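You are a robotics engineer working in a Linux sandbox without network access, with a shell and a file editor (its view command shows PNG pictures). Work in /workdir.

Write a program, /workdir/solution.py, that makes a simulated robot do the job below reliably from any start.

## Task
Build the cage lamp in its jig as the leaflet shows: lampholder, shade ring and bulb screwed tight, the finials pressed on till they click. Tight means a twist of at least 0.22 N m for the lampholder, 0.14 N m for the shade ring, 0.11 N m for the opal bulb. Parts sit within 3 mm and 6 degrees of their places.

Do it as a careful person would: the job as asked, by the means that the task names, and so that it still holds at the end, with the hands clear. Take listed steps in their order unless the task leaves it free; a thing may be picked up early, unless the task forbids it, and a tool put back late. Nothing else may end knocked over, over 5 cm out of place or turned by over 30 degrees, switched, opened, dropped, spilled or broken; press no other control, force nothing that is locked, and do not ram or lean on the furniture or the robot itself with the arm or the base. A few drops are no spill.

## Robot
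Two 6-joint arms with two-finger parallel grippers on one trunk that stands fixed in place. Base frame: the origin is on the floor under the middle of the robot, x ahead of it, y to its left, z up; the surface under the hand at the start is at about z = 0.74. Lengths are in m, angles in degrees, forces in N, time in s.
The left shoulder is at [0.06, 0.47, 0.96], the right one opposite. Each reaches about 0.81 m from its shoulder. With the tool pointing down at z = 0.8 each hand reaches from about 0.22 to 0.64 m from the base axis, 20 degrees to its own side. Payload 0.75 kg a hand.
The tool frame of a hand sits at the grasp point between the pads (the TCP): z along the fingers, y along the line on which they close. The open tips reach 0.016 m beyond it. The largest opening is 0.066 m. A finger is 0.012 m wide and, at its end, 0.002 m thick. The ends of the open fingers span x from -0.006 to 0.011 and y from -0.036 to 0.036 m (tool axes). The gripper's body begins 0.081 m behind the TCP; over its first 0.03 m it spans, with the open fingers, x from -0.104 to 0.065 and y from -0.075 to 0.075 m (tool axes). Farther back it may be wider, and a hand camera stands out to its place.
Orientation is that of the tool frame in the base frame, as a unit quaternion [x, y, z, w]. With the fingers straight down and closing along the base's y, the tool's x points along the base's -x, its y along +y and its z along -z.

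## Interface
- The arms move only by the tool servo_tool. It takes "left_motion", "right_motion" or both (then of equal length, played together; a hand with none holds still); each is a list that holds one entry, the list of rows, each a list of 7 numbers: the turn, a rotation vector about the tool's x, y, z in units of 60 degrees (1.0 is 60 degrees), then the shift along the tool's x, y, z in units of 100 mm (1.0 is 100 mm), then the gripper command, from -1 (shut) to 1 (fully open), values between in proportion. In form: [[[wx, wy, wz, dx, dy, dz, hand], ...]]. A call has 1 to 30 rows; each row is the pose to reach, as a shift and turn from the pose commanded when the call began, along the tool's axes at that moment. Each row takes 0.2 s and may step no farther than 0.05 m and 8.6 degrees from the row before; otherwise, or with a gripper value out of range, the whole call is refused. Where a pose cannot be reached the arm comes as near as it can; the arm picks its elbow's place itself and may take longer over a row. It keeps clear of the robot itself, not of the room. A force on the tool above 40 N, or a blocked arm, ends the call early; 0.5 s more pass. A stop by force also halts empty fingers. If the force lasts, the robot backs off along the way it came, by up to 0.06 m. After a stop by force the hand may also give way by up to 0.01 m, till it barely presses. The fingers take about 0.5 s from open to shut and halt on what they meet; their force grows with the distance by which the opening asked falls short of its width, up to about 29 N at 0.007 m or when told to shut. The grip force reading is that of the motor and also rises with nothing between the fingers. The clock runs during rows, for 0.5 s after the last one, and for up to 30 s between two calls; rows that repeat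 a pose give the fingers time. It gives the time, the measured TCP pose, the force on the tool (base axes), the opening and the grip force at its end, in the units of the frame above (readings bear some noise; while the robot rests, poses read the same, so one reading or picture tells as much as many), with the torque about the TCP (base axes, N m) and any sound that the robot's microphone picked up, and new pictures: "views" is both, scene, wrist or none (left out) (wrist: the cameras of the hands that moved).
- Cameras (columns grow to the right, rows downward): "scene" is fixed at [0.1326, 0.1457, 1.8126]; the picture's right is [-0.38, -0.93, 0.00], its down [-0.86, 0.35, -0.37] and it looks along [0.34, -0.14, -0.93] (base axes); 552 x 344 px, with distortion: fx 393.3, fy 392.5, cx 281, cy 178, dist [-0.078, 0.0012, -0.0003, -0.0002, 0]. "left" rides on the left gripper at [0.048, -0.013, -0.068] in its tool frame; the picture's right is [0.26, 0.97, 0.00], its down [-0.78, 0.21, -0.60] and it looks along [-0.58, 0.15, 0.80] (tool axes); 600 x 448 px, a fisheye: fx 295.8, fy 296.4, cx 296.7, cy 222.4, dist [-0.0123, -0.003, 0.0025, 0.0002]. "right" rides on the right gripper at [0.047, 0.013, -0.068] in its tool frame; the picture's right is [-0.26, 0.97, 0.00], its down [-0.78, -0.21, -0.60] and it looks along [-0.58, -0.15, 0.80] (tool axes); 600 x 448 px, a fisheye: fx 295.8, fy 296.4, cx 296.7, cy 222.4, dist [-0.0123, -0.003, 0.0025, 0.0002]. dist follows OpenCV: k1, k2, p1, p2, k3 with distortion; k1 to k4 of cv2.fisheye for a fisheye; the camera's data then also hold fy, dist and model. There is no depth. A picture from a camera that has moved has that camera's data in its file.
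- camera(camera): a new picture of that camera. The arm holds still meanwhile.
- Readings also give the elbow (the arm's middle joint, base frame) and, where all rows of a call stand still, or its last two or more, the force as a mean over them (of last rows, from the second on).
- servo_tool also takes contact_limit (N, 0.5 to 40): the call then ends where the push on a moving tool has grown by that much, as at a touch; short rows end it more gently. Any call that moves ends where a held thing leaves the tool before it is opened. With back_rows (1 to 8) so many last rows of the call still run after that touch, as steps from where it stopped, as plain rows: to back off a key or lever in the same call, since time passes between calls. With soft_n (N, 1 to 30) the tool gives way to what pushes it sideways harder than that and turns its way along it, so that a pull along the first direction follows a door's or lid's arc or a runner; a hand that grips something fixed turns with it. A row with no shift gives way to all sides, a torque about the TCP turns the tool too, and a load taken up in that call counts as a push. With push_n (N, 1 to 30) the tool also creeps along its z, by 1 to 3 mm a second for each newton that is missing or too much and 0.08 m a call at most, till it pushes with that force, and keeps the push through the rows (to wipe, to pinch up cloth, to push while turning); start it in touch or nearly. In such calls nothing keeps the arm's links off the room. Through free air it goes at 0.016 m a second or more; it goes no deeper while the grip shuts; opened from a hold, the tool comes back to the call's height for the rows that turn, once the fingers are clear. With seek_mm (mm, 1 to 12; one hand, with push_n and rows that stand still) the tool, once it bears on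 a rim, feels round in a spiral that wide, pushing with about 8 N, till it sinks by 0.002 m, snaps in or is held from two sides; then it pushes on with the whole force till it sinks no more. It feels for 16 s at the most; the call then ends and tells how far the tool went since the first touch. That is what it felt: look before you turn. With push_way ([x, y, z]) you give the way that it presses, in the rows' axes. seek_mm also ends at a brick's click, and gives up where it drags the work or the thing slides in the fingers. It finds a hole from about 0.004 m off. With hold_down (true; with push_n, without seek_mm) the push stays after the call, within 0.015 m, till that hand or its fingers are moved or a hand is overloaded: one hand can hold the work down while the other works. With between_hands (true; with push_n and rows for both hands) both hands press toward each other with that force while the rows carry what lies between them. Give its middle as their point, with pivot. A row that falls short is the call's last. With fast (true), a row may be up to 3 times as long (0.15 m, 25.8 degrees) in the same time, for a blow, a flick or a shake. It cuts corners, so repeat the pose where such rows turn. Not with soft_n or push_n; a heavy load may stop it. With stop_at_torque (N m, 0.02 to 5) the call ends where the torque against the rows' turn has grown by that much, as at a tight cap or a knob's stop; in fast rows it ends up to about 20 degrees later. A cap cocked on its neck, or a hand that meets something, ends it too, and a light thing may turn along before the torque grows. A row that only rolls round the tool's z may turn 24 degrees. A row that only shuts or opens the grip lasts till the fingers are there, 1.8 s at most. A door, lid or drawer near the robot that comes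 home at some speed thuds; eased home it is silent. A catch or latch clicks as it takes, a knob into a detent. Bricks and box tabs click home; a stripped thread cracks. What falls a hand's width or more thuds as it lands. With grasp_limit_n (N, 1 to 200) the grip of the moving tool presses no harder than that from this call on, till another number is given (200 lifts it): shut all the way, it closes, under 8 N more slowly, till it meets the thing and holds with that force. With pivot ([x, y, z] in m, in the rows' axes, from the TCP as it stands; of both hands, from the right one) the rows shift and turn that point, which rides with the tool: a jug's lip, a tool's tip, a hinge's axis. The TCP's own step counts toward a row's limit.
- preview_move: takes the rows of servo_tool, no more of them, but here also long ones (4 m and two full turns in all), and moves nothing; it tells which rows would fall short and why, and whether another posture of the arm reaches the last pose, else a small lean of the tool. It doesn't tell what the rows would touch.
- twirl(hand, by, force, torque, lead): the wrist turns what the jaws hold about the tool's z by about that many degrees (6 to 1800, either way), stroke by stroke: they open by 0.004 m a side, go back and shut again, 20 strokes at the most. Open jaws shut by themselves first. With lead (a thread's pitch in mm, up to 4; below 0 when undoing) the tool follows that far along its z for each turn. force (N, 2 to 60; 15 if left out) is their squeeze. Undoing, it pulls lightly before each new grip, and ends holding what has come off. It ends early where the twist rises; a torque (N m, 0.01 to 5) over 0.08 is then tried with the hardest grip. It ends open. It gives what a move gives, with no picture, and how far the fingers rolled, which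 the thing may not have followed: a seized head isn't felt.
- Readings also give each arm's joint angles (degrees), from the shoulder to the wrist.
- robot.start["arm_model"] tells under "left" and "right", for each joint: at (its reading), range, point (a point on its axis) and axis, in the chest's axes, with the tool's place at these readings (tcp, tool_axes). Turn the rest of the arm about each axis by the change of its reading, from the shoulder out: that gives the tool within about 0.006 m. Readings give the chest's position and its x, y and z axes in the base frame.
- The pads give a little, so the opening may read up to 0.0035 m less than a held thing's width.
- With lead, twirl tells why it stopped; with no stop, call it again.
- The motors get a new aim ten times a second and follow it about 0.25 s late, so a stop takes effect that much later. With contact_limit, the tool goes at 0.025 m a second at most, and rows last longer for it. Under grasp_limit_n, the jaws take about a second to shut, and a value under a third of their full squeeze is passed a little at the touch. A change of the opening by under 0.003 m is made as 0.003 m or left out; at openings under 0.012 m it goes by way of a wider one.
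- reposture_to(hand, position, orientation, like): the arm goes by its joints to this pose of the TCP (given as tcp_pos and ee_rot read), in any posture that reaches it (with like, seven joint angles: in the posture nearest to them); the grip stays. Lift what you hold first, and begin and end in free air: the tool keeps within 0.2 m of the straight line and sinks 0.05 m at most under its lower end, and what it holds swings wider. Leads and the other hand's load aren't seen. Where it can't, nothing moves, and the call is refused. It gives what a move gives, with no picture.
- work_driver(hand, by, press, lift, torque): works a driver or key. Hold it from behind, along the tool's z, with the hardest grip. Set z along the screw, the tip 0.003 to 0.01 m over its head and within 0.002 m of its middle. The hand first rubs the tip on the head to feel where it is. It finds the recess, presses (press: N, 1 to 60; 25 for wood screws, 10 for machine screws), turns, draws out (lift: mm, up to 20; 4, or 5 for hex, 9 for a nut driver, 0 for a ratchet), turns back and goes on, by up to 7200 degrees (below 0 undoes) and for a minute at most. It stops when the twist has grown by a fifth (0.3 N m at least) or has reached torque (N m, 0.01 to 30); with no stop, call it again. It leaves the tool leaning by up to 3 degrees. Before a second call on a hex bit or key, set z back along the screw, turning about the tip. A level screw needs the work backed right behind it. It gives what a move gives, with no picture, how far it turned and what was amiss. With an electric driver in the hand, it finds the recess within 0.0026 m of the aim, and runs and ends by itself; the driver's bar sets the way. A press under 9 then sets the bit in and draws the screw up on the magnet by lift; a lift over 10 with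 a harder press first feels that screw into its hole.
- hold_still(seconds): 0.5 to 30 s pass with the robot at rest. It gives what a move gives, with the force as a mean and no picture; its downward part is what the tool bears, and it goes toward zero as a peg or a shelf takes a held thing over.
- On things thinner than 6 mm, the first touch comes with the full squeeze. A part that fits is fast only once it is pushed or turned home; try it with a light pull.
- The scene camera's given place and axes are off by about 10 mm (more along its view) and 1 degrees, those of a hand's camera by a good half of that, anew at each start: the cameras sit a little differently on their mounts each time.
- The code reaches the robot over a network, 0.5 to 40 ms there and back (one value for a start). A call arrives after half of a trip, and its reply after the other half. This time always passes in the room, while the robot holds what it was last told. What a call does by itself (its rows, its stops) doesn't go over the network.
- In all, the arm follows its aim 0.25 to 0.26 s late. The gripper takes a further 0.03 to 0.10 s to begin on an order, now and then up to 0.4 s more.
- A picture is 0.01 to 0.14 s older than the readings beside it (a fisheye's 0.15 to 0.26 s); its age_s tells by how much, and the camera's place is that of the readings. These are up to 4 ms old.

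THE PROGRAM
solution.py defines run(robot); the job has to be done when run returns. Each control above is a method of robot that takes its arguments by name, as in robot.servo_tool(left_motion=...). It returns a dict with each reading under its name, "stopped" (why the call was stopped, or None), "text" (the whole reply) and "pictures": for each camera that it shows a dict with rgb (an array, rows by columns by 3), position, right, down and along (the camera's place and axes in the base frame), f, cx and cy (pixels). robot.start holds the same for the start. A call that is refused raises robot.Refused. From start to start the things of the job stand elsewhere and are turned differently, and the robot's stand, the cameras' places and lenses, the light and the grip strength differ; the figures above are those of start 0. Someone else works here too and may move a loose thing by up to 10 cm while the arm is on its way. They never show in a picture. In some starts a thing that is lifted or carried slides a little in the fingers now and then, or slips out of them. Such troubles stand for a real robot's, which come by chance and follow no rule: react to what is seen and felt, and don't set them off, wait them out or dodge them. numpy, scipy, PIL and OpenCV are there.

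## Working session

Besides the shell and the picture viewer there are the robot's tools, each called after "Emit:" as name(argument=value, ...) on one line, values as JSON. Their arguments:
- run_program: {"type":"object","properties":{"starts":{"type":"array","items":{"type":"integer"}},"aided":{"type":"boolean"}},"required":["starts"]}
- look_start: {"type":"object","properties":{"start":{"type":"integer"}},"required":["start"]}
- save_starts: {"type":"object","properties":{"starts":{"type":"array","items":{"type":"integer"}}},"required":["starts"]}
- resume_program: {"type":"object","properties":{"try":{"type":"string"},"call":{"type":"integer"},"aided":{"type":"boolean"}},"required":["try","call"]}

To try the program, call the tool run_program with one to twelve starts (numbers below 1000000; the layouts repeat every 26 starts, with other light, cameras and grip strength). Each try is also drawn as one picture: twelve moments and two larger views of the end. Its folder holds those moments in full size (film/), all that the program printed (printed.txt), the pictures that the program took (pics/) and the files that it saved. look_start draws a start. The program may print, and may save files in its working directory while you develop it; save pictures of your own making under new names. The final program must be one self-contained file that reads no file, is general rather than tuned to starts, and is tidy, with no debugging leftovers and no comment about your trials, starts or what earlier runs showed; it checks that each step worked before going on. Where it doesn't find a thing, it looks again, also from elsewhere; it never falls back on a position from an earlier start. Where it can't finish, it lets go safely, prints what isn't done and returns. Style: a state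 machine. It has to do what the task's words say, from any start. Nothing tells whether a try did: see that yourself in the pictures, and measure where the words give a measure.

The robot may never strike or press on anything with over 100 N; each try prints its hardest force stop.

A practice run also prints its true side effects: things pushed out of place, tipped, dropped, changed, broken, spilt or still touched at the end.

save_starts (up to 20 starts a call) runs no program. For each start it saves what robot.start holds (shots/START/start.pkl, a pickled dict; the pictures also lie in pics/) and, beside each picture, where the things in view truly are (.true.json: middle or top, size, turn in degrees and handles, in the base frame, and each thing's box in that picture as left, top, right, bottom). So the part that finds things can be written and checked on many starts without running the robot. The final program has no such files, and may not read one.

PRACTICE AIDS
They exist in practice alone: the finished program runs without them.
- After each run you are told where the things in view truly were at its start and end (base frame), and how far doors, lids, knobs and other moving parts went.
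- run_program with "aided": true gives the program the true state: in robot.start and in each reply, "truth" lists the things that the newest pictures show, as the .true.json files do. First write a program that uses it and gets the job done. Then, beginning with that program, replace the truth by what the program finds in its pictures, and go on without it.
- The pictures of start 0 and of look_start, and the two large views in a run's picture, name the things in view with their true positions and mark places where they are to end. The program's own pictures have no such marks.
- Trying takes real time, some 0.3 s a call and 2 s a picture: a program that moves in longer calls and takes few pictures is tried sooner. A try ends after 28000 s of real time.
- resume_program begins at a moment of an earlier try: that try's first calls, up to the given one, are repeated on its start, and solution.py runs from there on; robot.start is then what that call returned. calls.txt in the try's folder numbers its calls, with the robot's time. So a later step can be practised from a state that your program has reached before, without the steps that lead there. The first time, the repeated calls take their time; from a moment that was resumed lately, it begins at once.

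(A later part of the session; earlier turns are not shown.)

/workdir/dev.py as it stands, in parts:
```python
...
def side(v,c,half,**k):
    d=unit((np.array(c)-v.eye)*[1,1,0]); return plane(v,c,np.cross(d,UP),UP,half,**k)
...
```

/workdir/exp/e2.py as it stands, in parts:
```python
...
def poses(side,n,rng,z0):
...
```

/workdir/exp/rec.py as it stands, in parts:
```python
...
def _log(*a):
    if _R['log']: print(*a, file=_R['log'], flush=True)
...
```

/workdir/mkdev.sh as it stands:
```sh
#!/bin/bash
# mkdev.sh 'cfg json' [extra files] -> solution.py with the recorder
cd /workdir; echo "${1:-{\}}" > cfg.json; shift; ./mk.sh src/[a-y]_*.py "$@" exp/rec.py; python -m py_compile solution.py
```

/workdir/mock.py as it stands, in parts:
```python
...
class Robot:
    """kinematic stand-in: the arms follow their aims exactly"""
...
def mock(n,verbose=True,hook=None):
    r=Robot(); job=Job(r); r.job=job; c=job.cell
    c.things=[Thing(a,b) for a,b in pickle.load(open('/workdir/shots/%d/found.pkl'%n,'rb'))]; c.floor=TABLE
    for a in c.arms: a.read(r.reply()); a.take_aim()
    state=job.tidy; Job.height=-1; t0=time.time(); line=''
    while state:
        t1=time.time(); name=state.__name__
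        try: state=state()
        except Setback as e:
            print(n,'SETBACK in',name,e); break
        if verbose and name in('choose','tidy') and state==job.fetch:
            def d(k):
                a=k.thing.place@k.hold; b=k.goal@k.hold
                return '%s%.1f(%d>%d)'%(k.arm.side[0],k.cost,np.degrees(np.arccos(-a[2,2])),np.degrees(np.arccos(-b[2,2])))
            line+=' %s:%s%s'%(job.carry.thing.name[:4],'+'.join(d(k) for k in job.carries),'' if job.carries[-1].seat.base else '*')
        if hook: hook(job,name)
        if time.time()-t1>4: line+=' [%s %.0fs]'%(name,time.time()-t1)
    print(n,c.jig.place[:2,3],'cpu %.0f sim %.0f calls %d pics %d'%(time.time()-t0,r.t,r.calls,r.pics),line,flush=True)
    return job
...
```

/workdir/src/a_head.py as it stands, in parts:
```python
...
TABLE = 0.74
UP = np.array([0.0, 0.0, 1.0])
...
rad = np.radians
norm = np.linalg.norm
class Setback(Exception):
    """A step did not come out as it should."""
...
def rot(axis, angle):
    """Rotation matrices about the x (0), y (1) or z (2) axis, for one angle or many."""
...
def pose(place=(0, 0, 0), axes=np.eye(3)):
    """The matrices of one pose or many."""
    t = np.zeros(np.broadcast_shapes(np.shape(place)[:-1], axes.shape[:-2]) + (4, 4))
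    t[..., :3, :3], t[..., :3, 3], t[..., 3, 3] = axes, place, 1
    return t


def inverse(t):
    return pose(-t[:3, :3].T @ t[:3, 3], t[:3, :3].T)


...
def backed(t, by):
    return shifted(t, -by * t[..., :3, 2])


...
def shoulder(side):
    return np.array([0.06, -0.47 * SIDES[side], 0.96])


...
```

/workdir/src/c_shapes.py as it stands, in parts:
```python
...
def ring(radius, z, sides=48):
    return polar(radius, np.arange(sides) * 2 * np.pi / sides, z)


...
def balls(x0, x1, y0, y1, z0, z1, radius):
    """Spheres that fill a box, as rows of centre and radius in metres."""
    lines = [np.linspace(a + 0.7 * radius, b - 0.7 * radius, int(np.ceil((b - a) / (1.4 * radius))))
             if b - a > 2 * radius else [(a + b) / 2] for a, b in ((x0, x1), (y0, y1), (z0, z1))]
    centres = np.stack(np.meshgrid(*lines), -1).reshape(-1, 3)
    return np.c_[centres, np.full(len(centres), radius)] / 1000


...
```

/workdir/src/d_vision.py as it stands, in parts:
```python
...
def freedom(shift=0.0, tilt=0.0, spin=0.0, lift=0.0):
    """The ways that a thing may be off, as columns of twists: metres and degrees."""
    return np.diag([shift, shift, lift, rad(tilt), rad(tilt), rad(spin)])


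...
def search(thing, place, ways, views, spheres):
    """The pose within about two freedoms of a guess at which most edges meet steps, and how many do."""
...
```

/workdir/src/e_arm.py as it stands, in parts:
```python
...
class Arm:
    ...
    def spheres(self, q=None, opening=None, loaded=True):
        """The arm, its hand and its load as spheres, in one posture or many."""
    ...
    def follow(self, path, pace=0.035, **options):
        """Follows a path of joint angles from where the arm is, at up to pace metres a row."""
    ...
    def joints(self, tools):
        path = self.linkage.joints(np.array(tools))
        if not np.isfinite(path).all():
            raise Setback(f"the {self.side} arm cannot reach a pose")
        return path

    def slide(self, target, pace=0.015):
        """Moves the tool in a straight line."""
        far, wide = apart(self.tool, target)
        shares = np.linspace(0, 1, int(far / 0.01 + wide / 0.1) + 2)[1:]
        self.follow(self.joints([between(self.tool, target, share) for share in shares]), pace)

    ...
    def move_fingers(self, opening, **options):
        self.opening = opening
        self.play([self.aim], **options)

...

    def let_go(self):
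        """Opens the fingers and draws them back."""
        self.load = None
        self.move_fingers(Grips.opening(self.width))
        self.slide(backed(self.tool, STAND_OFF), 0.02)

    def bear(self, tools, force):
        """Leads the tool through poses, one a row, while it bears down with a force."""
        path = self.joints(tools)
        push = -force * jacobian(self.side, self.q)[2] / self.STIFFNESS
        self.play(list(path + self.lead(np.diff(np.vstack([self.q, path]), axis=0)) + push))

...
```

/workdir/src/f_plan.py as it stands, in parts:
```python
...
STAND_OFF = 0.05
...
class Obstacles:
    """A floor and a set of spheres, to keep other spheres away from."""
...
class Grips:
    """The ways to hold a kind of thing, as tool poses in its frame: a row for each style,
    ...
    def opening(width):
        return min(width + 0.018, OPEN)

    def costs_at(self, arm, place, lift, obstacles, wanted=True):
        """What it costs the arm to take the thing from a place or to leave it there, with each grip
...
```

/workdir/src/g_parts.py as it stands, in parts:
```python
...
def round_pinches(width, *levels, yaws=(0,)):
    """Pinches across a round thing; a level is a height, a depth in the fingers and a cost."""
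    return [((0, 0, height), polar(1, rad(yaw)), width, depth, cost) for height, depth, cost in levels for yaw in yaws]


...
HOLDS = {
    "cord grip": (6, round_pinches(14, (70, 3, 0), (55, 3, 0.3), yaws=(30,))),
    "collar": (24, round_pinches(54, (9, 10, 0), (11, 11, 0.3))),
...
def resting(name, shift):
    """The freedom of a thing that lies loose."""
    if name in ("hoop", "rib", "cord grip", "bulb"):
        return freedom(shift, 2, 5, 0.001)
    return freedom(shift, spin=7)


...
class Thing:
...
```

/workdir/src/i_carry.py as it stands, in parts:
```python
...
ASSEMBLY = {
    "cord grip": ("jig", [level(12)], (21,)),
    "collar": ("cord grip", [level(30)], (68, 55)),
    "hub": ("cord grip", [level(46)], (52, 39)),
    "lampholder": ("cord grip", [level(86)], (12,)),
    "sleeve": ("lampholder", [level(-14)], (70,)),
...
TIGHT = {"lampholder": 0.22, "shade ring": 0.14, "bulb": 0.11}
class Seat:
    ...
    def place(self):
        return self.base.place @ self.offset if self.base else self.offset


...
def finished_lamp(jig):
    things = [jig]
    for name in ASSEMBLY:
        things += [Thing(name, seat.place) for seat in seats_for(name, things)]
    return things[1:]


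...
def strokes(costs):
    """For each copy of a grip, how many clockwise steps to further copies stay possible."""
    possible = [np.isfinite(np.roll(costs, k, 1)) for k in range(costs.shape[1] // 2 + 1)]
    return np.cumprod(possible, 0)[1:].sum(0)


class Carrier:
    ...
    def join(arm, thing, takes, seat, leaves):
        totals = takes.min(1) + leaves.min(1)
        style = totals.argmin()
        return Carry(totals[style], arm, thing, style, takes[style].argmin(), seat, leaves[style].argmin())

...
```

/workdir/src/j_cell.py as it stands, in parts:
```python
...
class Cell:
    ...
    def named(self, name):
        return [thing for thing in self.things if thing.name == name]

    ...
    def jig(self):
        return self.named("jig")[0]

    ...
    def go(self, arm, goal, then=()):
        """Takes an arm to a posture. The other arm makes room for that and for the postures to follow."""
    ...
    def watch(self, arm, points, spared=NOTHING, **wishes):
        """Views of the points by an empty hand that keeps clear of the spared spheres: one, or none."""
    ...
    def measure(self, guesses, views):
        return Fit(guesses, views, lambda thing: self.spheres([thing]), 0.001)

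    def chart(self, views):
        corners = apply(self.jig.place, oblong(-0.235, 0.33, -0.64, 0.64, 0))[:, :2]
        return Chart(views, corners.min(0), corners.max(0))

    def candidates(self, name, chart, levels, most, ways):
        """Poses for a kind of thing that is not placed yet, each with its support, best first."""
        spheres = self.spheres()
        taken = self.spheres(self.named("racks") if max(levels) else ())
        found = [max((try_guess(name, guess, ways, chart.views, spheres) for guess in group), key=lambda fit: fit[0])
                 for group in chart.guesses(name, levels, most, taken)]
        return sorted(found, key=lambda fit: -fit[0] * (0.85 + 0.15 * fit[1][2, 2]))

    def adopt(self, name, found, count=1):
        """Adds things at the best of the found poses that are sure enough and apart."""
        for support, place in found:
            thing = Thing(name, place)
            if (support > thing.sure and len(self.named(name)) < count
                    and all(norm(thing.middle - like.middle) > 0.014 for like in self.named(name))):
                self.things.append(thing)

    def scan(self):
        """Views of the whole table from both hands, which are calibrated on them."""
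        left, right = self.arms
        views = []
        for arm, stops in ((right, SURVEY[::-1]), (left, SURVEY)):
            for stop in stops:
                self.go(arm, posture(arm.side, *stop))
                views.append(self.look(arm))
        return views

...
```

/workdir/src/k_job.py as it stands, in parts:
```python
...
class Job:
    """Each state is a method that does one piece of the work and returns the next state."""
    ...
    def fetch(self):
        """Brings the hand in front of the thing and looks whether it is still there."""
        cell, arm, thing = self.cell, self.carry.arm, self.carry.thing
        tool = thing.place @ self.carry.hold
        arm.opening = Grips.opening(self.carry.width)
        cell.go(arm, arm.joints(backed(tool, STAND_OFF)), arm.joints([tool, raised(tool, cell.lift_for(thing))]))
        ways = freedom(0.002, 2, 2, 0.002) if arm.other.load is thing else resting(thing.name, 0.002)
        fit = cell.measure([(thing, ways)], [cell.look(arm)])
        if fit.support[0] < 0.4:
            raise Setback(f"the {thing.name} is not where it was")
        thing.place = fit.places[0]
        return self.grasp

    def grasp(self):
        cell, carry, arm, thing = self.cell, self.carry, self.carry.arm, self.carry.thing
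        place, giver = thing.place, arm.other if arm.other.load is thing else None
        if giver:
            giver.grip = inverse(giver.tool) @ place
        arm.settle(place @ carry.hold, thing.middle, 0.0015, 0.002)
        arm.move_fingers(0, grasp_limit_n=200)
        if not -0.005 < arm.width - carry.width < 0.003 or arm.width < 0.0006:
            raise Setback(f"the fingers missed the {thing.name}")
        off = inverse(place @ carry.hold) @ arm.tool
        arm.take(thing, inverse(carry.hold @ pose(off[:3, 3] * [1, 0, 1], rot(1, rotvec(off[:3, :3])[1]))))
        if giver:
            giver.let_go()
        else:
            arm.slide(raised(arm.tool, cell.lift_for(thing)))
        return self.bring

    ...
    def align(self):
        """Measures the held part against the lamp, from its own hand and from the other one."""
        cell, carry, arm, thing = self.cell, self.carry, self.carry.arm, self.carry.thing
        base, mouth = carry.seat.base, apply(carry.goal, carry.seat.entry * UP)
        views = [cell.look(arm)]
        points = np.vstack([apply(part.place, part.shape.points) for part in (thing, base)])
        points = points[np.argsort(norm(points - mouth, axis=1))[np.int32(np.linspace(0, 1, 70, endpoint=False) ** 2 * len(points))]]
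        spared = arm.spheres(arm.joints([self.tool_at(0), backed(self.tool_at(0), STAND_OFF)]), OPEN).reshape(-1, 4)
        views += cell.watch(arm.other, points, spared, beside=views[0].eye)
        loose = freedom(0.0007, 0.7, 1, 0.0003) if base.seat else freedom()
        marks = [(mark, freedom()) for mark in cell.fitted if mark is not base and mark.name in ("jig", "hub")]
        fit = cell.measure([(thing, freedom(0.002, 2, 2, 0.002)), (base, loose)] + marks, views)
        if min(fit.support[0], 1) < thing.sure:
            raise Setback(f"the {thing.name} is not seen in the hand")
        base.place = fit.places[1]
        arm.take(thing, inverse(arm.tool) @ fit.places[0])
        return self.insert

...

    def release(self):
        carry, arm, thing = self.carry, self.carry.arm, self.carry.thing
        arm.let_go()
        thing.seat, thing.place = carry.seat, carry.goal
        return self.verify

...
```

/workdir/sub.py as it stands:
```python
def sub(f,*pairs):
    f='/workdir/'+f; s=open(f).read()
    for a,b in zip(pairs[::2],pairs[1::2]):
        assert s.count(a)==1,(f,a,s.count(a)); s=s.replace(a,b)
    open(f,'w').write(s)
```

View /workdir/start0/pics/000_scene.png

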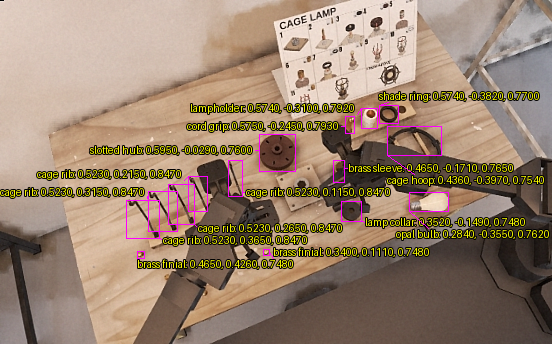

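```bash
cd /workdir && ls runs/011_start0 runs/011_start0/ck && sed -n '1,400p' runs/011_start0/log.txt | cut -c1-220 | awk '/^FETCH lampholder/{f=1} f' | head -120
```

```text
runs/011_start0:
calls.txt
ck
film
film.png
fit
learn.pkl
log.txt
pics
printed.txt
solution.py
survey26.pkl

runs/011_start0/ck:
0000_00_survey.pkl
0025_01_tidy.pkl
0025_02_fetch.pkl
0027_03_grasp.pkl
0031_04_bring.pkl
0032_05_set_down.pkl
0035_06_tidy.pkl
0035_07_choose.pkl
0035_08_fetch.pkl
0036_09_grasp.pkl
0040_10_bring.pkl
0041_11_align.pkl
0043_12_insert.pkl
0048_13_release.pkl
0050_14_verify.pkl
0050_15_choose.pkl
0050_16_fetch.pkl
0053_17_grasp.pkl
0057_18_bring.pkl
0058_19_align.pkl
0060_20_insert.pkl
0065_21_release.pkl
0067_22_verify.pkl
0067_23_choose.pkl
0067_24_fetch.pkl
0070_25_grasp.pkl
0074_26_bring.pkl
0076_27_align.pkl
0078_28_insert.pkl
0084_29_release.pkl
0086_30_verify.pkl
0086_31_choose.pkl
0086_32_fetch.pkl
0089_33_grasp.pkl
0093_34_bring.pkl
0094_35_align.pkl
0096_36_insert.pkl
0099_37_screw.pkl
0238_38_verify.pkl
0238_39_choose.pkl
0238_40_fetch.pkl
index.pkl
FETCH lampholder (call 86, 193s, cpu 27)
  89 199.5s servo r16  hold[-2.1 -0.4 -50.8][-0.1 -0.2 0.2] w55.7 F[-2 -0 -3] T[0.01 -0.15 0.03]  
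  90 camera right
  FIT 0090_12_lampholder 1 lampholder 0.75/136 d[1.0 0.9 0.0][0.0 0.0 0.0] e[0.9 0.9 0.0 0.0 0.0 0.0] drift [0.0 -0.0 -0.2]
GRASP lampholder (call 89, 200s, cpu 27)
  91 202.1s servo r10  hold[-1.3 0.3 -1.1][-0.3 -0.2 0.2] w55.7 F[-0 -0 -0] T[0.11 -0.11 -0.02]  
  92 203.5s servo r1 grasp_limit_n=200  hold[-1.8 -0.6 -1.1][-0.0 -0.2 0.4] w37.4 F[-0 -1 1] T[0.03 0.09 -0.05]  
  93 205.4s servo r7  seat[105.1 -259.2 -41.6][-0.6 -0.1 -89.6] w37.4 F[-3 -0 -3] T[-0.08 0.04 0.01]  
BRING lampholder (call 93, 205s, cpu 27)
  94 210.9s servo r23  seat[1.2 -1.1 23.0][-0.2 -0.2 0.2] w37.4 F[-5 -4 -4] T[0.21 -0.10 -0.06]  
ALIGN lampholder (call 94, 211s, cpu 28)
  95 camera right
  96 215.8s servo l21   w65.8 F[-0 2 -2] T[-0.21 -0.10 -0.12]  
  97 camera left
  FIT 0097_13_lampholder 2 lampholder 0.70/205 d[-0.5 1.6 0.6][0.6 -0.3 -0.0] e[0.1 0.2 0.2 0.2 0.2 0.0] | cord grip 0.51/63 d[-0.9 0.0 0.3][0.1 0.2 0.1] e[0.4 0.4 0.2 0.6 0.6 1.0] | jig 0.69 | hub 0.84 drift [-0.2 -0.1 
INSERT lampholder (call 96, 216s, cpu 28)
  98 217.3s servo r4  seat[0.3 0.3 15.6][-0.1 -0.2 0.2] w37.4 F[-3 -2 -2] T[0.11 -0.25 -0.10]  
  99 219.2s servo r7  seat[0.7 0.1 6.5][0.1 -0.1 0.3] w37.4 F[-7 -6 -4] T[0.35 -0.41 -0.12]  
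SCREW lampholder (call 99, 219s, cpu 28)
costs [inf inf inf inf inf inf 2.0 0.4 0.1 0.1 0.8 inf inf inf inf inf inf inf inf inf inf inf inf inf] 10 4
  100 camera left
  101 camera right
  FIT 0101_14_lampholder 2 lampholder 0.69/220 d[0.5 0.1 -0.2][0.4 -0.3 -0.0] e[0.3 0.3 0.4 0.2 0.2 0.0] | cord grip 0.24/9 d[-0.9 -1.3 -1.0][-0.5 -1.1 -0.0] e[0.9 0.7 0.4 0.9 0.9 0.0] | jig 0.71 drift [-0.8 -0.1 0.4 -0.
  102 221.4s servo r5  seat[0.7 0.6 6.1][-0.4 -0.5 -29.6] w37.4 F[12 10 2] T[-0.07 0.09 0.06]  
    turned 30 h 7.3 lag 0.4 Tz 0.06 grip 28.9
  103 222.3s servo r1  hold[1.8 -0.1 0.0][-0.2 0.7 0.6] w56.3 F[10 9 0] T[-0.11 0.22 0.02]  
  104 camera left
  105 camera right
  FIT 0105_15_lampholder 2 lampholder 0.71/205 d[-0.2 0.5 -1.3][0.1 -1.1 -0.0] e[0.3 0.2 0.4 0.2 0.2 0.0] | cord grip 0.23/12 d[0.1 0.2 -1.0][0.4 -2.1 -0.0] e[0.9 0.7 0.4 0.9 0.9 0.0] | jig 0.75 drift [-0.4 -0.1 0.1 0.2 
  106 226.1s servo r15  hold[-1.8 0.2 -2.4][-24.0 -0.0 -54.9] w56.3 F[5 3 2] T[-0.05 0.24 0.11]  
  107 227.5s servo r1  hold[-1.8 0.2 -2.4][-24.0 -0.2 -54.9] w37.1 F[-4 -4 1] T[0.26 -0.19 -0.11]  
  108 229.4s servo r7  hold[-2.2 -0.9 -2.0][-6.0 -0.2 -14.6] w37.1 F[10 9 3] T[0.03 0.05 0.09]  
    turned 75 h 10.0 lag 0.8 Tz 0.09 grip 28.7
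  109 230.6s servo r3  hold[-1.1 -1.9 -2.6][-0.0 -0.1 -0.7] w37.1 F[12 10 2] T[-0.04 0.05 0.06]  
    turned 90 h 10.1 lag 0.7 Tz 0.06 grip 29.4
  110 231.5s servo r1  hold[-0.2 -0.2 -1.7][0.2 0.1 -0.1] w56.2 F[6 6 -1] T[0.19 -0.13 -0.03]  
  111 235.0s servo r15  hold[0.6 1.4 -0.9][-24.5 0.1 -55.0] w56.2 F[-10 -8 -3] T[0.03 -0.24 -0.12]  
  112 236.5s servo r1  hold[0.3 1.1 -0.9][-24.3 0.0 -54.3] w37.3 F[-6 -4 -0] T[0.18 -0.02 -0.13]  
  113 238.4s servo r7  hold[-0.9 1.0 -0.2][-6.1 0.1 -14.0] w37.3 F[12 10 2] T[0.03 0.37 0.06]  
    turned 135 h 10.6 lag 0.2 Tz 0.06 grip 29.2
  114 239.5s servo r3  hold[-0.7 0.0 0.3][-0.1 0.1 -0.3] w37.3 F[11 10 3] T[0.09 0.27 0.06]  
    turned 150 h 10.1 lag 0.3 Tz 0.06 grip 29.6
  115 240.5s servo r1  hold[2.8 0.7 2.0][-0.1 0.5 -0.3] w56.3 F[9 9 -0] T[-0.24 0.14 0.06]  
  116 244.0s servo r15  hold[0.9 0.4 0.2][-24.3 0.2 -54.8] w56.3 F[3 1 0] T[0.00 0.17 0.03]  
  117 245.4s servo r1  hold[0.7 0.3 0.1][-24.2 0.2 -54.8] w37.3 F[-2 -2 -0] T[0.08 -0.18 -0.06]  
  118 247.4s servo r7  hold[-0.1 0.0 0.9][-6.0 0.2 -14.0] w37.3 F[10 9 2] T[0.03 0.22 0.10]  
    turned 195 h 9.3 lag 0.2 Tz 0.10 grip 29.1
  119 248.7s servo r3  hold[-0.0 -0.4 0.8][-0.0 0.2 -0.6] w37.3 F[10 9 2] T[-0.08 0.22 0.08]  
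    turned 210 h 9.4 lag 0.5 Tz 0.08 grip 29.2
  120 249.7s servo r1  hold[0.7 -0.2 0.8][0.2 0.2 0.1] w56.3 F[4 4 -0] T[0.26 -0.16 -0.05]  
  121 camera left
  122 camera right
  FIT 0122_16_lampholder 2 lampholder 0.72/209 d[0.2 0.4 -4.0][0.1 -1.2 -0.0] e[0.3 0.2 0.4 0.2 0.2 0.0] | cord grip 0.25/27 d[-1.5 2.0 -0.2][0.4 1.6 -0.0] e[0.9 0.7 0.4 0.9 1.0 0.0] | jig 0.73 drift [-0.1 -0.3 -0.4 -0.0
  123 253.3s servo r15  hold[1.1 1.0 0.3][-24.4 0.3 -54.8] w56.3 F[2 2 -0] T[-0.01 0.15 0.04]  
  124 254.8s servo r1  hold[0.1 0.5 0.4][-24.4 0.1 -54.9] w37.1 F[-3 -1 -0] T[0.05 -0.19 -0.10]  
  125 256.7s servo r7  hold[-0.8 -0.0 1.2][-6.0 0.1 -14.2] w37.1 F[12 11 1] T[0.10 0.14 0.10]  
    turned 255 h 8.5 lag 0.4 Tz 0.10 grip 28.9
  126 257.9s servo r3  hold[0.2 -0.9 1.0][-0.0 0.0 -0.6] w37.1 F[10 9 2] T[-0.01 0.08 0.08]  
    turned 270 h 8.4 lag 0.5 Tz 0.08 grip 28.4
  127 258.8s servo r1  hold[0.6 -0.7 1.2][0.2 0.2 -0.1] w56.2 F[6 5 -1] T[0.23 -0.14 -0.07]  
  128 262.4s servo r15  hold[0.3 0.2 -0.1][-24.4 -0.1 -54.9] w56.2 F[9 7 1] T[-0.02 0.19 0.08]  
  129 263.3s servo r1  hold[0.3 0.2 -0.1][-24.4 -0.1 -54.9] w37.1 F[12 8 3] T[-0.05 0.26 0.13]  
  130 265.3s servo r7  hold[-1.0 -0.1 0.6][-6.1 0.0 -14.2] w37.1 F[12 10 2] T[0.04 0.16 0.08]  
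    turned 315 h 8.2 lag 0.5 Tz 0.08 grip 28.9
  131 266.4s servo r3  hold[-0.3 -0.9 0.3][-0.2 0.1 -0.6] w37.1 F[11 11 3] T[-0.08 0.15 0.05]  
    turned 330 h 8.3 lag 0.6 Tz 0.05 grip 29.2
  132 267.3s servo r1  hold[3.9 -0.7 2.9][0.0 0.5 -0.0] w56.2 F[6 6 -1] T[0.05 0.05 0.01]  
  133 270.9s servo r15  hold[0.8 1.1 0.5][-24.4 0.1 -54.9] w56.2 F[2 2 -0] T[-0.01 0.18 0.06]  
  134 272.3s servo r1  hold[0.8 1.0 0.5][-24.5 0.2 -55.0] w37.1 F[-10 -7 -0] T[0.25 -0.24 -0.11]  
  135 274.2s servo r7  hold[-0.2 0.3 1.4][-6.1 0.1 -14.0] w37.1 F[11 10 3] T[0.06 0.28 0.10]  
    turned 375 h 7.1 lag 0.2 Tz 0.10 grip 28.8
  136 275.3s servo r3  hold[-0.3 -0.2 1.4][0.2 0.2 0.0] w37.1 F[11 10 2] T[0.05 0.19 0.08]  
    turned 390 h 7.2 lag -0.1 Tz 0.08 grip 28.9
  137 276.3s servo r1  hold[3.5 0.8 3.8][0.1 0.7 0.1] w56.2 F[7 6 -1] T[-0.13 0.05 0.07]  
  138 camera left
  139 camera right
  FIT 0139_17_lampholder 2 lampholder 0.72/206 d[0.3 0.3 -2.7][0.1 -1.2 -0.0] e[0.2 0.2 0.4 0.2 0.2 0.0] | cord grip 0.24/8 d[-0.5 0.5 -1.2][-0.6 -0.9 -0.0] e[0.9 0.7 0.4 0.9 0.9 0.0] | jig 0.76 drift [-0.4 -0.2 -0.0 -0.
  140 279.9s servo r15  hold[0.4 0.9 -0.7][-24.3 0.1 -54.7] w56.2 F[5 3 1] T[-0.02 0.22 0.07]  
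  141 281.4s servo r1  hold[0.5 0.8 -0.7][-24.3 0.2 -54.8] w37.1 F[2 2 0] T[0.05 0.25 0.09]  
  142 283.3s servo r7  hold[-0.4 0.1 -0.1][-6.2 -0.1 -13.8] w37.1 F[11 8 4] T[-0.06 0.34 0.10]  
    turned 435 h 7.4 lag 0.1 Tz 0.10 grip 29.5
  143 284.4s servo r3  hold[-0.2 -0.2 -0.1][-0.1 0.0 -0.2] w37.1 F[11 9 1] T[0.06 0.20 0.10]  
    turned 450 h 7.4 lag 0.2 Tz 0.10 grip 29.2
  144 285.4s servo r1  hold[0.8 0.1 -0.0][-0.1 0.2 -0.2] w56.2 F[3 2 -1] T[0.27 -0.16 -0.07]  
  145 288.9s servo r15  hold[-0.6 1.3 -2.7][-24.4 -0.1 -55.0] w56.2 F[-15 -10 -2] T[0.10 -0.24 -0.09]  
  146 290.4s servo r1  hold[-0.8 1.2 -2.7][-24.4 -0.1 -54.9] w37.3 F[-0 -2 2] T[-0.19 -0.02 -0.02]  
  147 292.3s servo r7  hold[-1.0 0.4 -2.0][-6.0 -0.2 -14.1] w37.3 F[12 9 2] T[-0.08 0.21 0.08]  
    turned 495 h 9.6 lag 0.3 Tz 0.08 grip 28.5
  148 293.4s servo r3  hold[-1.1 0.1 -1.9][0.2 -0.1 -0.4] w37.3 F[9 8 1] T[0.13 0.07 0.03]  
    turned 510 h 9.6 lag 0.3 Tz 0.03 grip 28.5
  149 294.3s servo r1  hold[-0.7 0.3 -1.9][0.3 0.0 0.1] w56.3 F[6 5 -1] T[0.21 -0.13 -0.06]  
  150 298.1s servo r16  hold[0.4 0.8 -0.8][-24.4 -0.1 -55.0] w56.3 F[4 3 1] T[-0.06 0.22 0.08]  
  151 299.5s servo r1  hold[0.2 0.7 -0.7][-24.4 -0.1 -55.0] w37.1 F[0 -0 -0] T[-0.05 -0.06 -0.01]  
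  152 301.4s servo r7  hold[-0.8 0.0 -0.2][-6.0 -0.1 -14.0] w37.1 F[12 10 2] T[0.06 0.19 0.03]  
    turned 555 h 10.0 lag 0.2 Tz 0.03 grip 28.9
  153 302.6s servo r3  hold[-0.6 -0.3 -0.1][0.1 0.1 -0.5] w37.1 F[11 10 2] T[0.05 0.07 -0.01]  
    turned 570 h 10.0 lag 0.4 Tz -0.01 grip 28.6
  154 303.6s servo r1  hold[3.3 0.1 1.9][-0.0 0.5 -0.2] w56.2 F[6 6 -0] T[-0.17 0.08 0.08]  
  155 camera left
  156 camera right
  FIT 0156_18_lampholder 2 lampholder 0.72/207 d[0.1 0.4 -6.0][0.1 -1.2 -0.0] e[0.3 0.2 0.4 0.2 0.2 0.0] | cord grip 0.30/25 d[-1.6 0.8 -1.6][-0.8 0.0 -0.0] e[0.9 0.7 0.4 0.9 0.9 0.0] | jig 0.72 drift [0.0 -0.4 -0.5 0.0 
  157 307.3s servo r15  hold[0.4 1.1 -0.7][-24.3 -0.2 -54.8] w56.2 F[7 6 0] T[-0.07 0.24 0.12]  
  158 308.7s servo r1  hold[0.4 1.1 -0.7][-24.3 -0.2 -54.8] w37.0 F[5 3 1] T[-0.03 0.27 0.08]  
  159 310.7s servo r7  hold[-0.7 0.2 0.2][-6.0 0.1 -14.2] w37.0 F[12 9 2] T[0.05 0.19 0.09]  
    turned 615 h 10.0 lag 0.4 Tz 0.09 grip 29.1
  160 311.9s servo r3  hold[-0.6 -0.6 0.3][0.1 0.3 -0.4] w37.0 F[12 10 3] T[-0.16 0.16 0.09]  
    turned 630 h 10.0 lag 0.3 Tz 0.09 grip 28.4
  161 312.8s servo r1  hold[2.0 -0.0 1.6][0.0 0.4 0.2] w56.0 F[9 8 1] T[-0.08 0.22 0.04]  
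  162 316.4s servo r15  hold[-0.4 1.8 -2.0][-24.3 0.0 -55.0] w56.0 F[-15 -10 -2] T[0.07 -0.29 -0.08]  
  163 317.8s servo r1  hold[-1.8 1.4 -2.6][-24.2 -0.2 -55.1] w37.0 F[-16 -13 -1] T[0.32 -0.19 -0.10]  
  164 319.7s servo r7  hold[-2.0 -0.3 -1.7][-6.1 0.1 -14.5] w37.0 F[13 11 2] T[-0.02 0.11 0.10]  
    turned 675 h 12.3 lag 0.7 Tz 0.10 grip 28.7
  165 320.8s servo r3  hold[-1.5 -1.2 -1.9][-0.0 0.0 -0.5] w37.0 F[11 10 2] T[-0.14 0.07 0.10]  
    turned 690 h 12.3 lag 0.5 Tz 0.10 grip 29.6
  166 321.8s servo r1  hold[2.0 0.1 1.0][-0.1 0.5 0.1] w56.0 F[10 8 -1] T[-0.13 0.26 0.01]  
  167 325.3s servo r15  hold[-1.2 0.7 -1.7][-24.1 -0.3 -54.9] w56.0 F[9 6 4] T[-0.08 0.23 0.10]  
  168 326.8s servo r1  hold[-1.0 0.9 -1.8][-24.2 -0.3 -55.2] w37.0 F[-9 -7 0] T[0.42 -0.29 -0.13]  
  169 328.7s servo r7  hold[-1.6 -0.5 -1.0][-5.8 -0.1 -14.5] w37.0 F[13 10 3] T[-0.03 0.13 0.09]  
    turned 735 h 13.9 lag 0.7 Tz 0.09 grip 28.9
  170 329.8s servo r3  hold[-0.8 -1.4 -1.2][-0.0 0.2 -0.6] w36.8 F[11 10 2] T[-0.12 0.10 0.04]  
```

```bash
cd /workdir && export OMP_NUM_THREADS=1 && cat > t.py <<'E'
from mock import *
for n in (0,4,10,19,7):
    r=Robot(); job=Job(r); r.job=job; c=job.cell
    c.things=[Thing(a,b) for a,b in pickle.load(open('/workdir/shots/%d/found.pkl'%n,'rb'))]; c.floor=TABLE
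    lamp=finished_lamp(c.jig); order=list(ASSEMBLY)
    print(n,c.jig.place[:2,3])
    for name in TIGHT:
        part=[t for t in lamp if t.name==name][0]; earlier=order[:order.index(name)]
        ob=Obstacles(np.vstack([c.spheres([t for t in c.things if t.name in earlier+[name]])]+[t.spheres() for t in lamp if t.name in earlier]))
        g=part.grips; out=[]
        for a in c.arms:
            costs=g.costs_at(a,part.place,0,ob); st=strokes(np.where(costs<3,costs,np.inf)).max(1)
            for s in np.flatnonzero(st>=3):
                h=g.poses[s,0]; lean=np.degrees(np.arctan2(h[2,0],-h[2,2]))
                if g.costs[s]==0: out.append('%s%d:%d'%(a.side[0],lean,15*st[s]))
        print('  ',name,' '.join(out))
E
python t.py; cat runs/011_start0/printed.txt | tail -30 | cut -c1-300
```

```text
0 [ 0.47 -0.04]
   lampholder l-48:105 l-36:75 l-24:45 l36:90 l48:90 l72:75 r-72:60 r-59:60 r-48:60 r-36:150 r-24:150 r-12:120 r12:45 r24:60 r36:60 r48:60 r59:60 r72:60 r84:45
   shade ring l-48:90 l-36:75 l-24:45 l36:90 l48:90 l72:75 r-72:60 r-59:60 r-48:60 r-36:150 r-24:150 r-12:120 r12:45 r24:60 r36:60 r48:60 r59:60 r72:60 r84:45
   bulb l-48:105 l-36:75 l48:90 l72:90 l84:75 r-96:45 r-84:45 r-72:60 r-59:60 r-48:150 r-36:120 r-24:120 r-12:60 r24:45 r36:45 r48:60 r59:60 r72:60 r84:60 r96:45
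4 [ 0.52 -0.1 ]
   lampholder l72:45 r-72:45 r-59:60 r-48:60 r-36:150 r-24:135 r-12:135 r12:45 r24:60 r36:150 r48:60 r59:150 r72:60 r84:45
   shade ring l-48:45 l48:45 l72:60 r-84:45 r-72:45 r-59:60 r-48:60 r-36:135 r-24:135 r-12:135 r12:45 r24:60 r36:150 r48:60 r59:150 r72:60 r84:60
   bulb l-59:45 l59:45 l84:60 r-96:45 r-84:45 r-72:45 r-59:45 r-48:135 r-36:135 r-24:120 r-12:75 r24:60 r36:135 r48:135 r59:60 r72:135 r84:60 r96:60
10 [ 0.37 -0.1 ]
   lampholder l-72:45 l-59:45 l-48:120 l-36:90 l-24:60 l48:45 l59:45 l72:45 r-84:45 r-72:75 r-59:75 r-48:90 r-36:180 r-24:180 r-12:180 r0:180 r12:180 r24:135 r36:180 r48:90 r59:90 r72:90 r84:75
   shade ring l-72:45 l-59:45 l-48:90 l-36:90 l-24:60 l48:45 l59:45 l72:45 r-84:45 r-72:75 r-59:75 r-48:90 r-36:180 r-24:180 r-12:180 r0:180 r12:180 r24:120 r36:180 r48:90 r59:90 r72:75 r84:60
   bulb l-84:45 l-72:45 l-59:45 l-48:90 l-36:90 l59:45 l72:45 l84:45 r-96:45 r-84:60 r-72:75 r-59:90 r-48:90 r-36:180 r-24:180 r-12:180 r0:180 r12:180 r24:105 r36:180 r48:90 r59:180 r72:75 r84:75 r96:75
19 [ 0.52 -0.  ]
   lampholder l-59:45 l-48:90 l-36:90 l59:45 r-72:45 r-59:45 r-48:105 r-36:90 r-24:60 r48:45 r59:45 r72:45
   shade ring l-72:45 l-59:45 l-48:90 l-36:90 l59:45 l72:45 r-72:45 r-59:45 r-48:105 r-36:90 r-24:60 r48:45 r59:45 r72:45
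   bulb l-84:45 l-72:45 l-48:90 l-36:60 l59:45 l72:45 l84:45 r-84:45 r-72:45 r-59:45 r-48:90 r-36:75 r59:45 r72:45 r84:45 r96:45
7 [ 0.52 -0.15]
   lampholder r-72:60 r-59:60 r-48:60 r-36:165 r-24:165 r-12:180 r0:180 r12:75 r24:75 r36:165 r48:60 r59:165 r72:60 r84:45
   shade ring r-84:45 r-72:60 r-59:60 r-48:60 r-36:165 r-24:165 r-12:180 r0:180 r12:75 r24:75 r36:165 r48:60 r59:165 r72:60 r84:60
   bulb r-96:45 r-84:60 r-72:60 r-59:75 r-48:150 r-36:150 r-24:150 r-12:135 r12:45 r24:60 r36:60 r48:150 r59:75 r72:75 r84:60 r96:60
ended at call 240 time 438 fitted 4
```

```bash
cd /workdir && export OMP_NUM_THREADS=1 && cat > t.py <<'E'
from sub import sub
sub('src/g_parts.py','round_pinches(14, (70, 3, 0), (55, 3, 0.3), yaws=(30,))','round_pinches(14, (52, 3, 0), (68, 3, 0.6), yaws=(30,))')
sub('src/e_arm.py','''    def let_go(self):''','''    def slack(self):
        """The ways that the load may have slid or swung between the pads."""
        (x, y, z), pinch = self.tool[:3, :3].T, self.tool[:3, 3]
        swings = [rad(angle) * np.r_[np.cross(axis, self.load.middle - pinch), axis] for axis, angle in ((x, 1.2), (y, 3.5), (z, 1.5))]
        return np.column_stack(swings + [np.r_[shift, 0, 0, 0] for shift in (0.002 * x, 0.001 * y, 0.002 * z)])

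    def let_go(self):''')
open('src/i_carry.py','a').write('''

class Turner:
    """Turns a part on its thread, stroke by stroke, with the grip that allows the longest strokes."""

    STEP, SINK = rad(15), 0.002

    def __init__(self, cell, thing, seat):
        self.cell, self.thing, self.seat = cell, thing, seat
        grips, obstacles, options = thing.grips, Obstacles(cell.spheres([thing])), []
        for arm in cell.arms:
            costs = grips.costs_at(arm, seat.place, 0, obstacles)
            steps = strokes(np.where(costs < 3, costs, np.inf))
            merits = np.minimum(steps, 10) - 0.3 * costs - 3 * grips.costs[:, None] - 8 * (1 + grips.poses[..., 2, 2])
            best = np.unravel_index(np.where(steps > 1, merits, -np.inf).argmax(), merits.shape)
            options.append((merits[best] + (arm.load is thing), arm, grips.poses[best], grips.widths[best[0]], steps[best]))
        _, self.arm, self.hold, self.width, self.steps = max(options, key=lambda option: option[0])
        self.turned, self.idle = 0.0, {}

    def tool(self, step):
        return self.seat.place @ pose(self.SINK * UP, rot(2, -step * self.STEP)) @ self.hold

    def sweep(self, first, last):
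        return [self.tool(step) for step in np.linspace(first, last, int(2 * abs(last - first)) + 1)[1:]]

    def stroke(self, twist):
        """One clockwise stroke. Tells whether the twist has grown by that much over the idle one."""
        arm = self.arm
        arm.move_fingers(0, grasp_limit_n=200)
        if abs(arm.width - self.width) > 0.005:
            raise Setback(f"the fingers missed the {self.thing.name}")
        step, rise = 0, 0.0
        while step < self.steps and rise < twist:
            before, step = step, min(step + (2 if rise < 0.3 * twist else 0.5), self.steps)
            arm.bear(self.sweep(before, step), 3)
            self.turned += (step - before) * self.STEP
            axis = arm.tool[:3, 2]
            felt = arm.torque[2]
            idle = self.idle.setdefault(step, [])
            near = min((known for known in self.idle if self.idle[known]), key=lambda known: abs(known - step), default=None)
            rise = felt - np.median(self.idle[near]) if near is not None else 0.0
            _log('    turned %.0f step %.1f h %.1f Tz %.2f Tax %.2f rise %.2f' % (np.degrees(self.turned), step, 1e3*(inverse(self.seat.place) @ arm.tool @ inverse(self.hold))[2,3], felt, arm.torque @ axis / axis[2], rise))
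            if rise < 0.3 * twist:
                idle.append(felt)
        arm.move_fingers(Grips.opening(self.width))
        if rise < twist:
            arm.follow(arm.joints(self.sweep(step, 0)), 0.045)
        return rise >= twist
''')
sub('src/k_job.py','''        fit = cell.measure([(thing, freedom(0.002, 2, 2, 0.002)), (base, loose)] + marks, views)''','''        fit = cell.measure([(thing, arm.slack()), (base, loose)] + marks, views)''',
'''    def release(self):''','''    def screw(self):
        """Starts the thread with the grip at hand, then takes the best grip for turning."""
        cell, carry, arm, thing = self.cell, self.carry, self.carry.arm, self.carry.thing
        self.turner = turner = Turner(cell, thing, carry.seat)
        arm.let_go()
        thing.place = carry.seat.place @ pose(turner.SINK * UP)
        turner.arm.opening = Grips.opening(turner.width)
        cell.go(turner.arm, turner.arm.joints(backed(turner.tool(0), STAND_OFF)), turner.arm.joints(turner.sweep(0, turner.steps)))
        turner.arm.slide(turner.tool(0))
        return self.tighten

    def tighten(self):
        carry, turner, thing = self.carry, self.turner, self.carry.thing
        if not turner.stroke(TIGHT[thing.name] + 0.1):
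            if turner.turned > 14 * np.pi:
                raise Setback(f"the {thing.name} does not get tight")
            return self.tighten
        turner.arm.let_go()
        thing.seat, thing.place = carry.seat, carry.goal
        return self.verify

    def release(self):''',
'''        if fit.support[0] < 0.4:
            raise Setback(f"the {thing.name} is not where it was")
''','''        if fit.support[0] < 0.4:
            return self.search
''',
'''    def grasp(self):''','''    def search(self):
        """Looks for a thing around the place where it was last."""
        cell, thing = self.cell, self.carry.thing
        cell.things.remove(thing)
        cell.find_again(thing.name, cell.look_round(thing.middle))
        return self.choose

    def grasp(self):''')
sub('src/j_cell.py','''    def scan(self):''','''    def look_round(self, point):
        """Views of the table about a point, from above and from several sides."""
        points = np.r_[point[:2], TABLE + 0.02] + np.vstack([ring(0.04, 0, 6), ring(0.1, 0, 12)])
        spared = balls(-120, 120, -120, 120, 0, 100, 50) + np.r_[point[:2], TABLE, 0]
        views = []
        for arm in sorted(self.arms, key=lambda arm: norm(shoulder(arm.side) - point))[:1] * 3:
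            views += self.watch(arm, points, spared, far=0.24, dip=rad(55), beside=views[-1].eye if views else None)
        return views

    def find_again(self, name, views):
        count = len(self.named(name)) + 1
        self.adopt(name, self.candidates(name, self.chart(views), [0, 0.024], 4, resting(name, 0.004)), count)

    def scan(self):''')
E
python t.py; ./mkdev.sh '{"try":"011_start0","stop":["fetch","rib"]}'; sed -n '95,103p' runs/011_start0/calls.txt | cut -c1-200
```

```text
95 210.9 s camera
96 215.8 s servo_tool
97 215.8 s camera
98 217.3 s servo_tool
99 219.2 s servo_tool
100 219.7 s camera
101 219.7 s camera
102 221.4 s servo_tool
103 222.3 s servo_tool
```

Emit:
resume_program(try="011_start0", call=99, aided=true)

```text
start 0: the program ran to its end; ended at 677 s after 228 calls; force stops 0; side effects: cl bulb is still touched; picture: runs/012_start0/film.png
truly, at the start (base frame, m): cord grip middle [0.575, -0.245, 0.793], turned -90.0 degrees; lamp collar middle [0.352, -0.149, 0.748], turned -90.0 degrees; slotted hub middle [0.595, -0.029, 0.76], turned -97.0 degrees; brass sleeve middle [0.465, -0.171, 0.765], turned 20.0 degrees; cage rib middle [0.523, 0.365, 0.847], turned 0.0 degrees; cage rib middle [0.523, 0.315, 0.847], turned 0.0 degrees; cage rib middle [0.523, 0.265, 0.847], turned 0.0 degrees; cage rib middle [0.523, 0.215, 0.847], turned 0.0 degrees; cage rib middle [0.523, 0.165, 0.847], turned 0.0 degrees; cage rib middle [0.523, 0.115, 0.847], turned 0.0 degrees; cage hoop middle [0.436, -0.397, 0.754], turned -88.0 degrees; lampholder middle [0.574, -0.31, 0.792], turned -89.0 degrees; shade ring middle [0.574, -0.382, 0.77], turned -95.0 degrees; opal bulb middle [0.284, -0.355, 0.762], turned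 76.0 degrees; brass finial middle [0.34, 0.111, 0.748], turned 136.0 degrees; brass finial middle [0.465, 0.426, 0.748], turned 118.0 degrees
truly, at the end (base frame, m): slotted hub middle [0.47, -0.05, 0.818], turned -152.0 degrees; brass sleeve middle [0.47, -0.05, 0.849], turned 3.0 degrees; cage rib middle [0.523, 0.365, 0.847], turned 0.0 degrees; cage rib middle [0.523, 0.315, 0.847], turned 0.0 degrees; cage rib middle [0.523, 0.265, 0.847], turned 0.0 degrees; cage rib middle [0.523, 0.215, 0.847], turned 0.0 degrees; cage rib middle [0.523, 0.165, 0.847], turned 0.0 degrees; cage rib middle [0.523, 0.115, 0.847], turned 0.0 degrees; cage hoop middle [0.436, -0.397, 0.754], turned -88.0 degrees; lampholder middle [0.471, -0.05, 0.866], turned -14.0 degrees; shade ring middle [0.471, -0.05, 0.88], turned 173.0 degrees; opal bulb middle [0.471, -0.05, 0.931], turned -76.0 degrees; brass finial middle [0.34, 0.111, 0.748], turned 136.0 degrees; brass finial middle [0.465, 0.426, 0.748], turned 118.0 degrees; brass finial middle [0.377, 0.376, 0.748], turned -61.0 degrees; brass finial middle [0.438, 0.263, 0.748], turned 163.0 degrees
resume /workdir/runs/011_start0/ck/0099_37_screw.pkl 219.2 219.2 0.00031622776601681956
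Traceback (most recent call last):
  File "solution.py", line 1925, in run
    job.run(getattr(job, cfg.get('enter', state)))
    ~~~~~~~^^^^^^^^^^^^^^^^^^^^^^^^^^^^^^^^^^^^^^^
  File "solution.py", line 1626, in run
    state = self.step(state)
  File "solution.py", line 1894, in _step
    nxt = _step0(s, state)
  File "solution.py", line 1629, in step
    return state()
  File "solution.py", line 1788, in tighten
    if not turner.stroke(TIGHT[thing.name] + 0.1):
           ~~~~~~~~~~~~~^^^^^^^^^^^^^^^^^^^^^^^^^
  File "solution.py", line 1425, in stroke
    raise Setback(f"the fingers missed the {self.thing.name}")
<run_path>.Setback: the fingers missed the bulb

ended at call 327 time 677 fitted 6
```

```bash
cd /workdir && grep -v "servo" runs/012_start0/log.txt | cut -c1-200 | awk '/turned/{printf "%s/%s/%s/%s ", $2,$6,$8,$10; next} /^TIGHTEN/{print ""; next} {print}' | head -150
```

```text
SCREW lampholder (call 99, 219s, cpu 1)

30/4.0/0.09/0.01 60/3.8/0.04/0.00 90/3.8/0.05/0.01 120/3.8/0.12/-0.03 150/3.8/0.01/0.05 
180/3.1/0.11/-0.00 210/2.9/0.07/0.01 240/2.9/0.05/-0.07 270/3.0/0.07/-0.15 300/2.9/0.14/-0.06 
330/2.4/0.13/-0.00 360/2.2/0.04/-0.09 390/2.1/0.05/-0.13 420/2.2/0.08/-0.16 450/2.1/0.13/-0.13 
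480/2.7/0.08/-0.06 510/2.3/0.04/0.01 540/2.3/0.05/-0.08 570/2.4/0.10/-0.10 600/2.5/0.12/-0.13 
630/2.8/0.10/-0.10 660/2.6/0.09/-0.01 690/2.7/0.07/-0.11 720/2.5/0.05/-0.21 750/2.7/0.19/-0.09 
780/2.0/0.11/0.03 810/1.8/0.06/-0.01 840/1.6/0.04/-0.05 870/1.9/0.16/-0.04 900/1.6/0.16/-0.06 
930/2.1/0.08/-0.06 960/1.9/0.04/0.00 990/2.1/0.07/-0.07 1020/1.9/0.10/-0.15 1050/1.7/0.13/-0.10 
1080/3.3/0.11/0.02 1110/2.8/0.06/0.05 1140/2.9/0.04/-0.02 1170/2.9/0.11/-0.04 1200/2.7/0.13/-0.01 
1230/3.1/0.11/0.03 1260/3.1/0.10/0.08 1290/2.9/0.06/0.01 1320/3.0/-0.02/-0.00 1350/2.9/0.15/0.03 
1380/1.7/0.08/-0.04 1410/1.9/0.04/-0.02 1440/1.7/0.17/0.04 1447/1.8/0.25/0.04 1455/1.8/0.40/0.09 VERIFY lampholder (call 194, 395s, cpu 2)
  195 camera left
  196 camera right
  FIT 0196_1_lampholder 2 lampholder 0.82/136 d[0.5 0.2 0.6][0.1 -1.4 0.0] e[0.7 0.3 0.8 0.2 0.3 0.0] | jig 0.73 drift [0.0 0.0 0.0 -0.0 0.3 -0.3]
CHOOSE lampholder (call 194, 395s, cpu 2)
  PLAN sleeve right cost 0.7 lean 23>24
FETCH sleeve (call 194, 395s, cpu 3)
  198 camera right
  FIT 0198_2_sleeve 1 sleeve 0.73/144 d[0.1 0.1 0.0][0.0 0.0 0.0] e[0.9 0.9 0.0 0.0 0.0 0.0] drift [0.0 -0.0 0.1]
GRASP sleeve (call 197, 401s, cpu 3)
BRING sleeve (call 202, 409s, cpu 3)
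ALIGN sleeve (call 203, 413s, cpu 3)
  204 camera right
  206 camera left
  FIT 0206_3_sleeve 2 sleeve 0.76/208 d[-0.4 0.5 0.6][-0.5 0.6 -0.0] e[0.1 0.2 0.2 0.2 0.2 0.0] | lampholder 0.68/204 d[-0.3 0.0 -0.1][0.4 0.2 0.0] e[0.2 0.2 0.2 0.3 0.3 0.0] | jig 0.70 | hub 0.90 dri
INSERT sleeve (call 205, 417s, cpu 3)
RELEASE sleeve (call 209, 425s, cpu 3)
VERIFY sleeve (call 211, 428s, cpu 3)
  212 camera left
  213 camera right
  FIT 0213_4_sleeve 2 sleeve 0.51/195 d[-0.1 -0.3 -1.4][-0.1 0.9 0.0] e[0.2 0.3 0.4 0.3 0.3 0.0] | jig 0.75 drift [-0.8 0.2 0.1 0.5 1.0 -1.0]
CHOOSE sleeve (call 211, 428s, cpu 4)
  PLAN shade ring right cost 0.6 lean 23>24
FETCH shade ring (call 211, 428s, cpu 5)
  215 camera right
  FIT 0215_5_shadering 1 shade ring 0.84/156 d[0.9 0.1 0.0][0.0 0.0 0.0] e[0.9 0.9 0.0 0.0 0.0 0.0] drift [-0.0 -0.0 0.5]
GRASP shade ring (call 214, 434s, cpu 5)
BRING shade ring (call 218, 440s, cpu 5)
ALIGN shade ring (call 219, 445s, cpu 5)
  220 camera right
  222 camera left
  FIT 0222_6_shadering 2 shade ring 0.79/235 d[-1.0 0.5 0.3][0.4 0.6 0.0] e[0.1 0.2 0.2 0.2 0.2 0.0] | lampholder 0.63/107 d[-0.0 -0.4 -0.1][-0.7 0.1 -0.0] e[0.2 0.2 0.2 0.5 0.4 0.0] | jig 0.76 | hub 
INSERT shade ring (call 221, 449s, cpu 6)
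SCREW shade ring (call 226, 460s, cpu 6)

30/2.9/0.10/-0.12 60/2.6/0.05/-0.14 90/2.4/0.10/-0.08 120/2.4/0.14/-0.19 150/2.3/0.16/-0.02 
180/2.8/0.15/-0.05 210/2.4/0.14/0.04 217/2.4/0.00/-0.12 247/2.5/0.08/-0.19 278/2.2/0.16/-0.17 300/2.3/0.13/-0.06 
330/2.0/0.17/-0.01 360/1.7/0.12/-0.05 390/1.5/0.08/-0.10 420/1.4/0.16/-0.15 450/1.4/0.19/-0.01 
480/4.2/0.12/0.02 510/3.7/0.09/0.01 540/3.7/0.08/0.02 570/3.6/0.13/-0.00 600/3.6/0.13/0.12 
630/2.6/0.11/-0.11 660/2.0/0.12/-0.08 690/2.1/0.11/-0.09 720/2.0/0.13/-0.21 750/1.8/0.18/0.02 
780/2.8/0.14/-0.09 810/2.4/0.08/-0.13 840/2.3/0.10/-0.15 870/2.5/0.14/-0.15 900/2.2/0.19/-0.05 
930/3.7/0.17/0.04 960/3.3/0.09/-0.05 990/3.3/0.09/-0.08 1020/3.3/0.19/-0.01 1050/3.1/0.20/0.16 
1080/2.8/0.12/-0.19 1110/2.3/0.08/-0.11 1140/2.3/0.06/-0.17 1170/2.5/0.52/-0.01 VERIFY shade ring (call 304, 619s, cpu 7)
  305 camera left
  306 camera right
  FIT 0306_7_shadering 2 shade ring 0.90/105 d[0.8 0.0 -0.5][0.3 0.1 -0.0] e[0.7 0.4 0.9 0.5 0.6 0.0] | jig 0.65 drift [0.0 0.0 0.0 0.0 0.4 -0.2]
CHOOSE shade ring (call 304, 619s, cpu 7)
  PLAN bulb right cost 1.6 lean 31>47
FETCH bulb (call 304, 619s, cpu 7)
  309 camera right
  FIT 0309_8_bulb 1 bulb 0.81/187 d[1.3 0.9 -3.3][-2.3 0.6 0.4] e[0.9 0.9 0.7 0.4 0.1 0.2] drift [0.0 -0.0 0.0]
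GRASP bulb (call 308, 629s, cpu 8)
BRING bulb (call 314, 641s, cpu 8)
ALIGN bulb (call 316, 651s, cpu 9)
  317 camera right
  319 camera left
  FIT 0319_9_bulb 2 bulb 0.56/333 d[1.5 -3.1 -0.5][-3.4 -1.1 0.0] e[0.3 0.2 0.2 0.2 0.1 0.0] | lampholder 0.71/104 d[0.2 0.2 -0.2][0.0 0.2 -0.0] e[0.3 0.3 0.2 0.5 0.5 0.0] | jig 0.62 | hub 0.90 drift 
INSERT bulb (call 318, 657s, cpu 9)
SCREW bulb (call 321, 661s, cpu 9)

  SETBACK the fingers missed the bulb
Traceback (most recent call last):
  File "solution.py", line 1925, in run
    job.run(getattr(job, cfg.get('enter', state)))
    ~~~~~~~^^^^^^^^^^^^^^^^^^^^^^^^^^^^^^^^^^^^^^^
  File "solution.py", line 1626, in run
    state = self.step(state)
  File "solution.py", line 1894, in _step
    nxt = _step0(s, state)
  File "solution.py", line 1629, in step
    return state()
  File "solution.py", line 1788, in tighten
    if not turner.stroke(TIGHT[thing.name] + 0.1):
           ~~~~~~~~~~~~~^^^^^^^^^^^^^^^^^^^^^^^^^
  File "solution.py", line 1425, in stroke
    raise Setback(f"the fingers missed the {self.thing.name}")
<run_path>.Setback: the fingers missed the bulb
```

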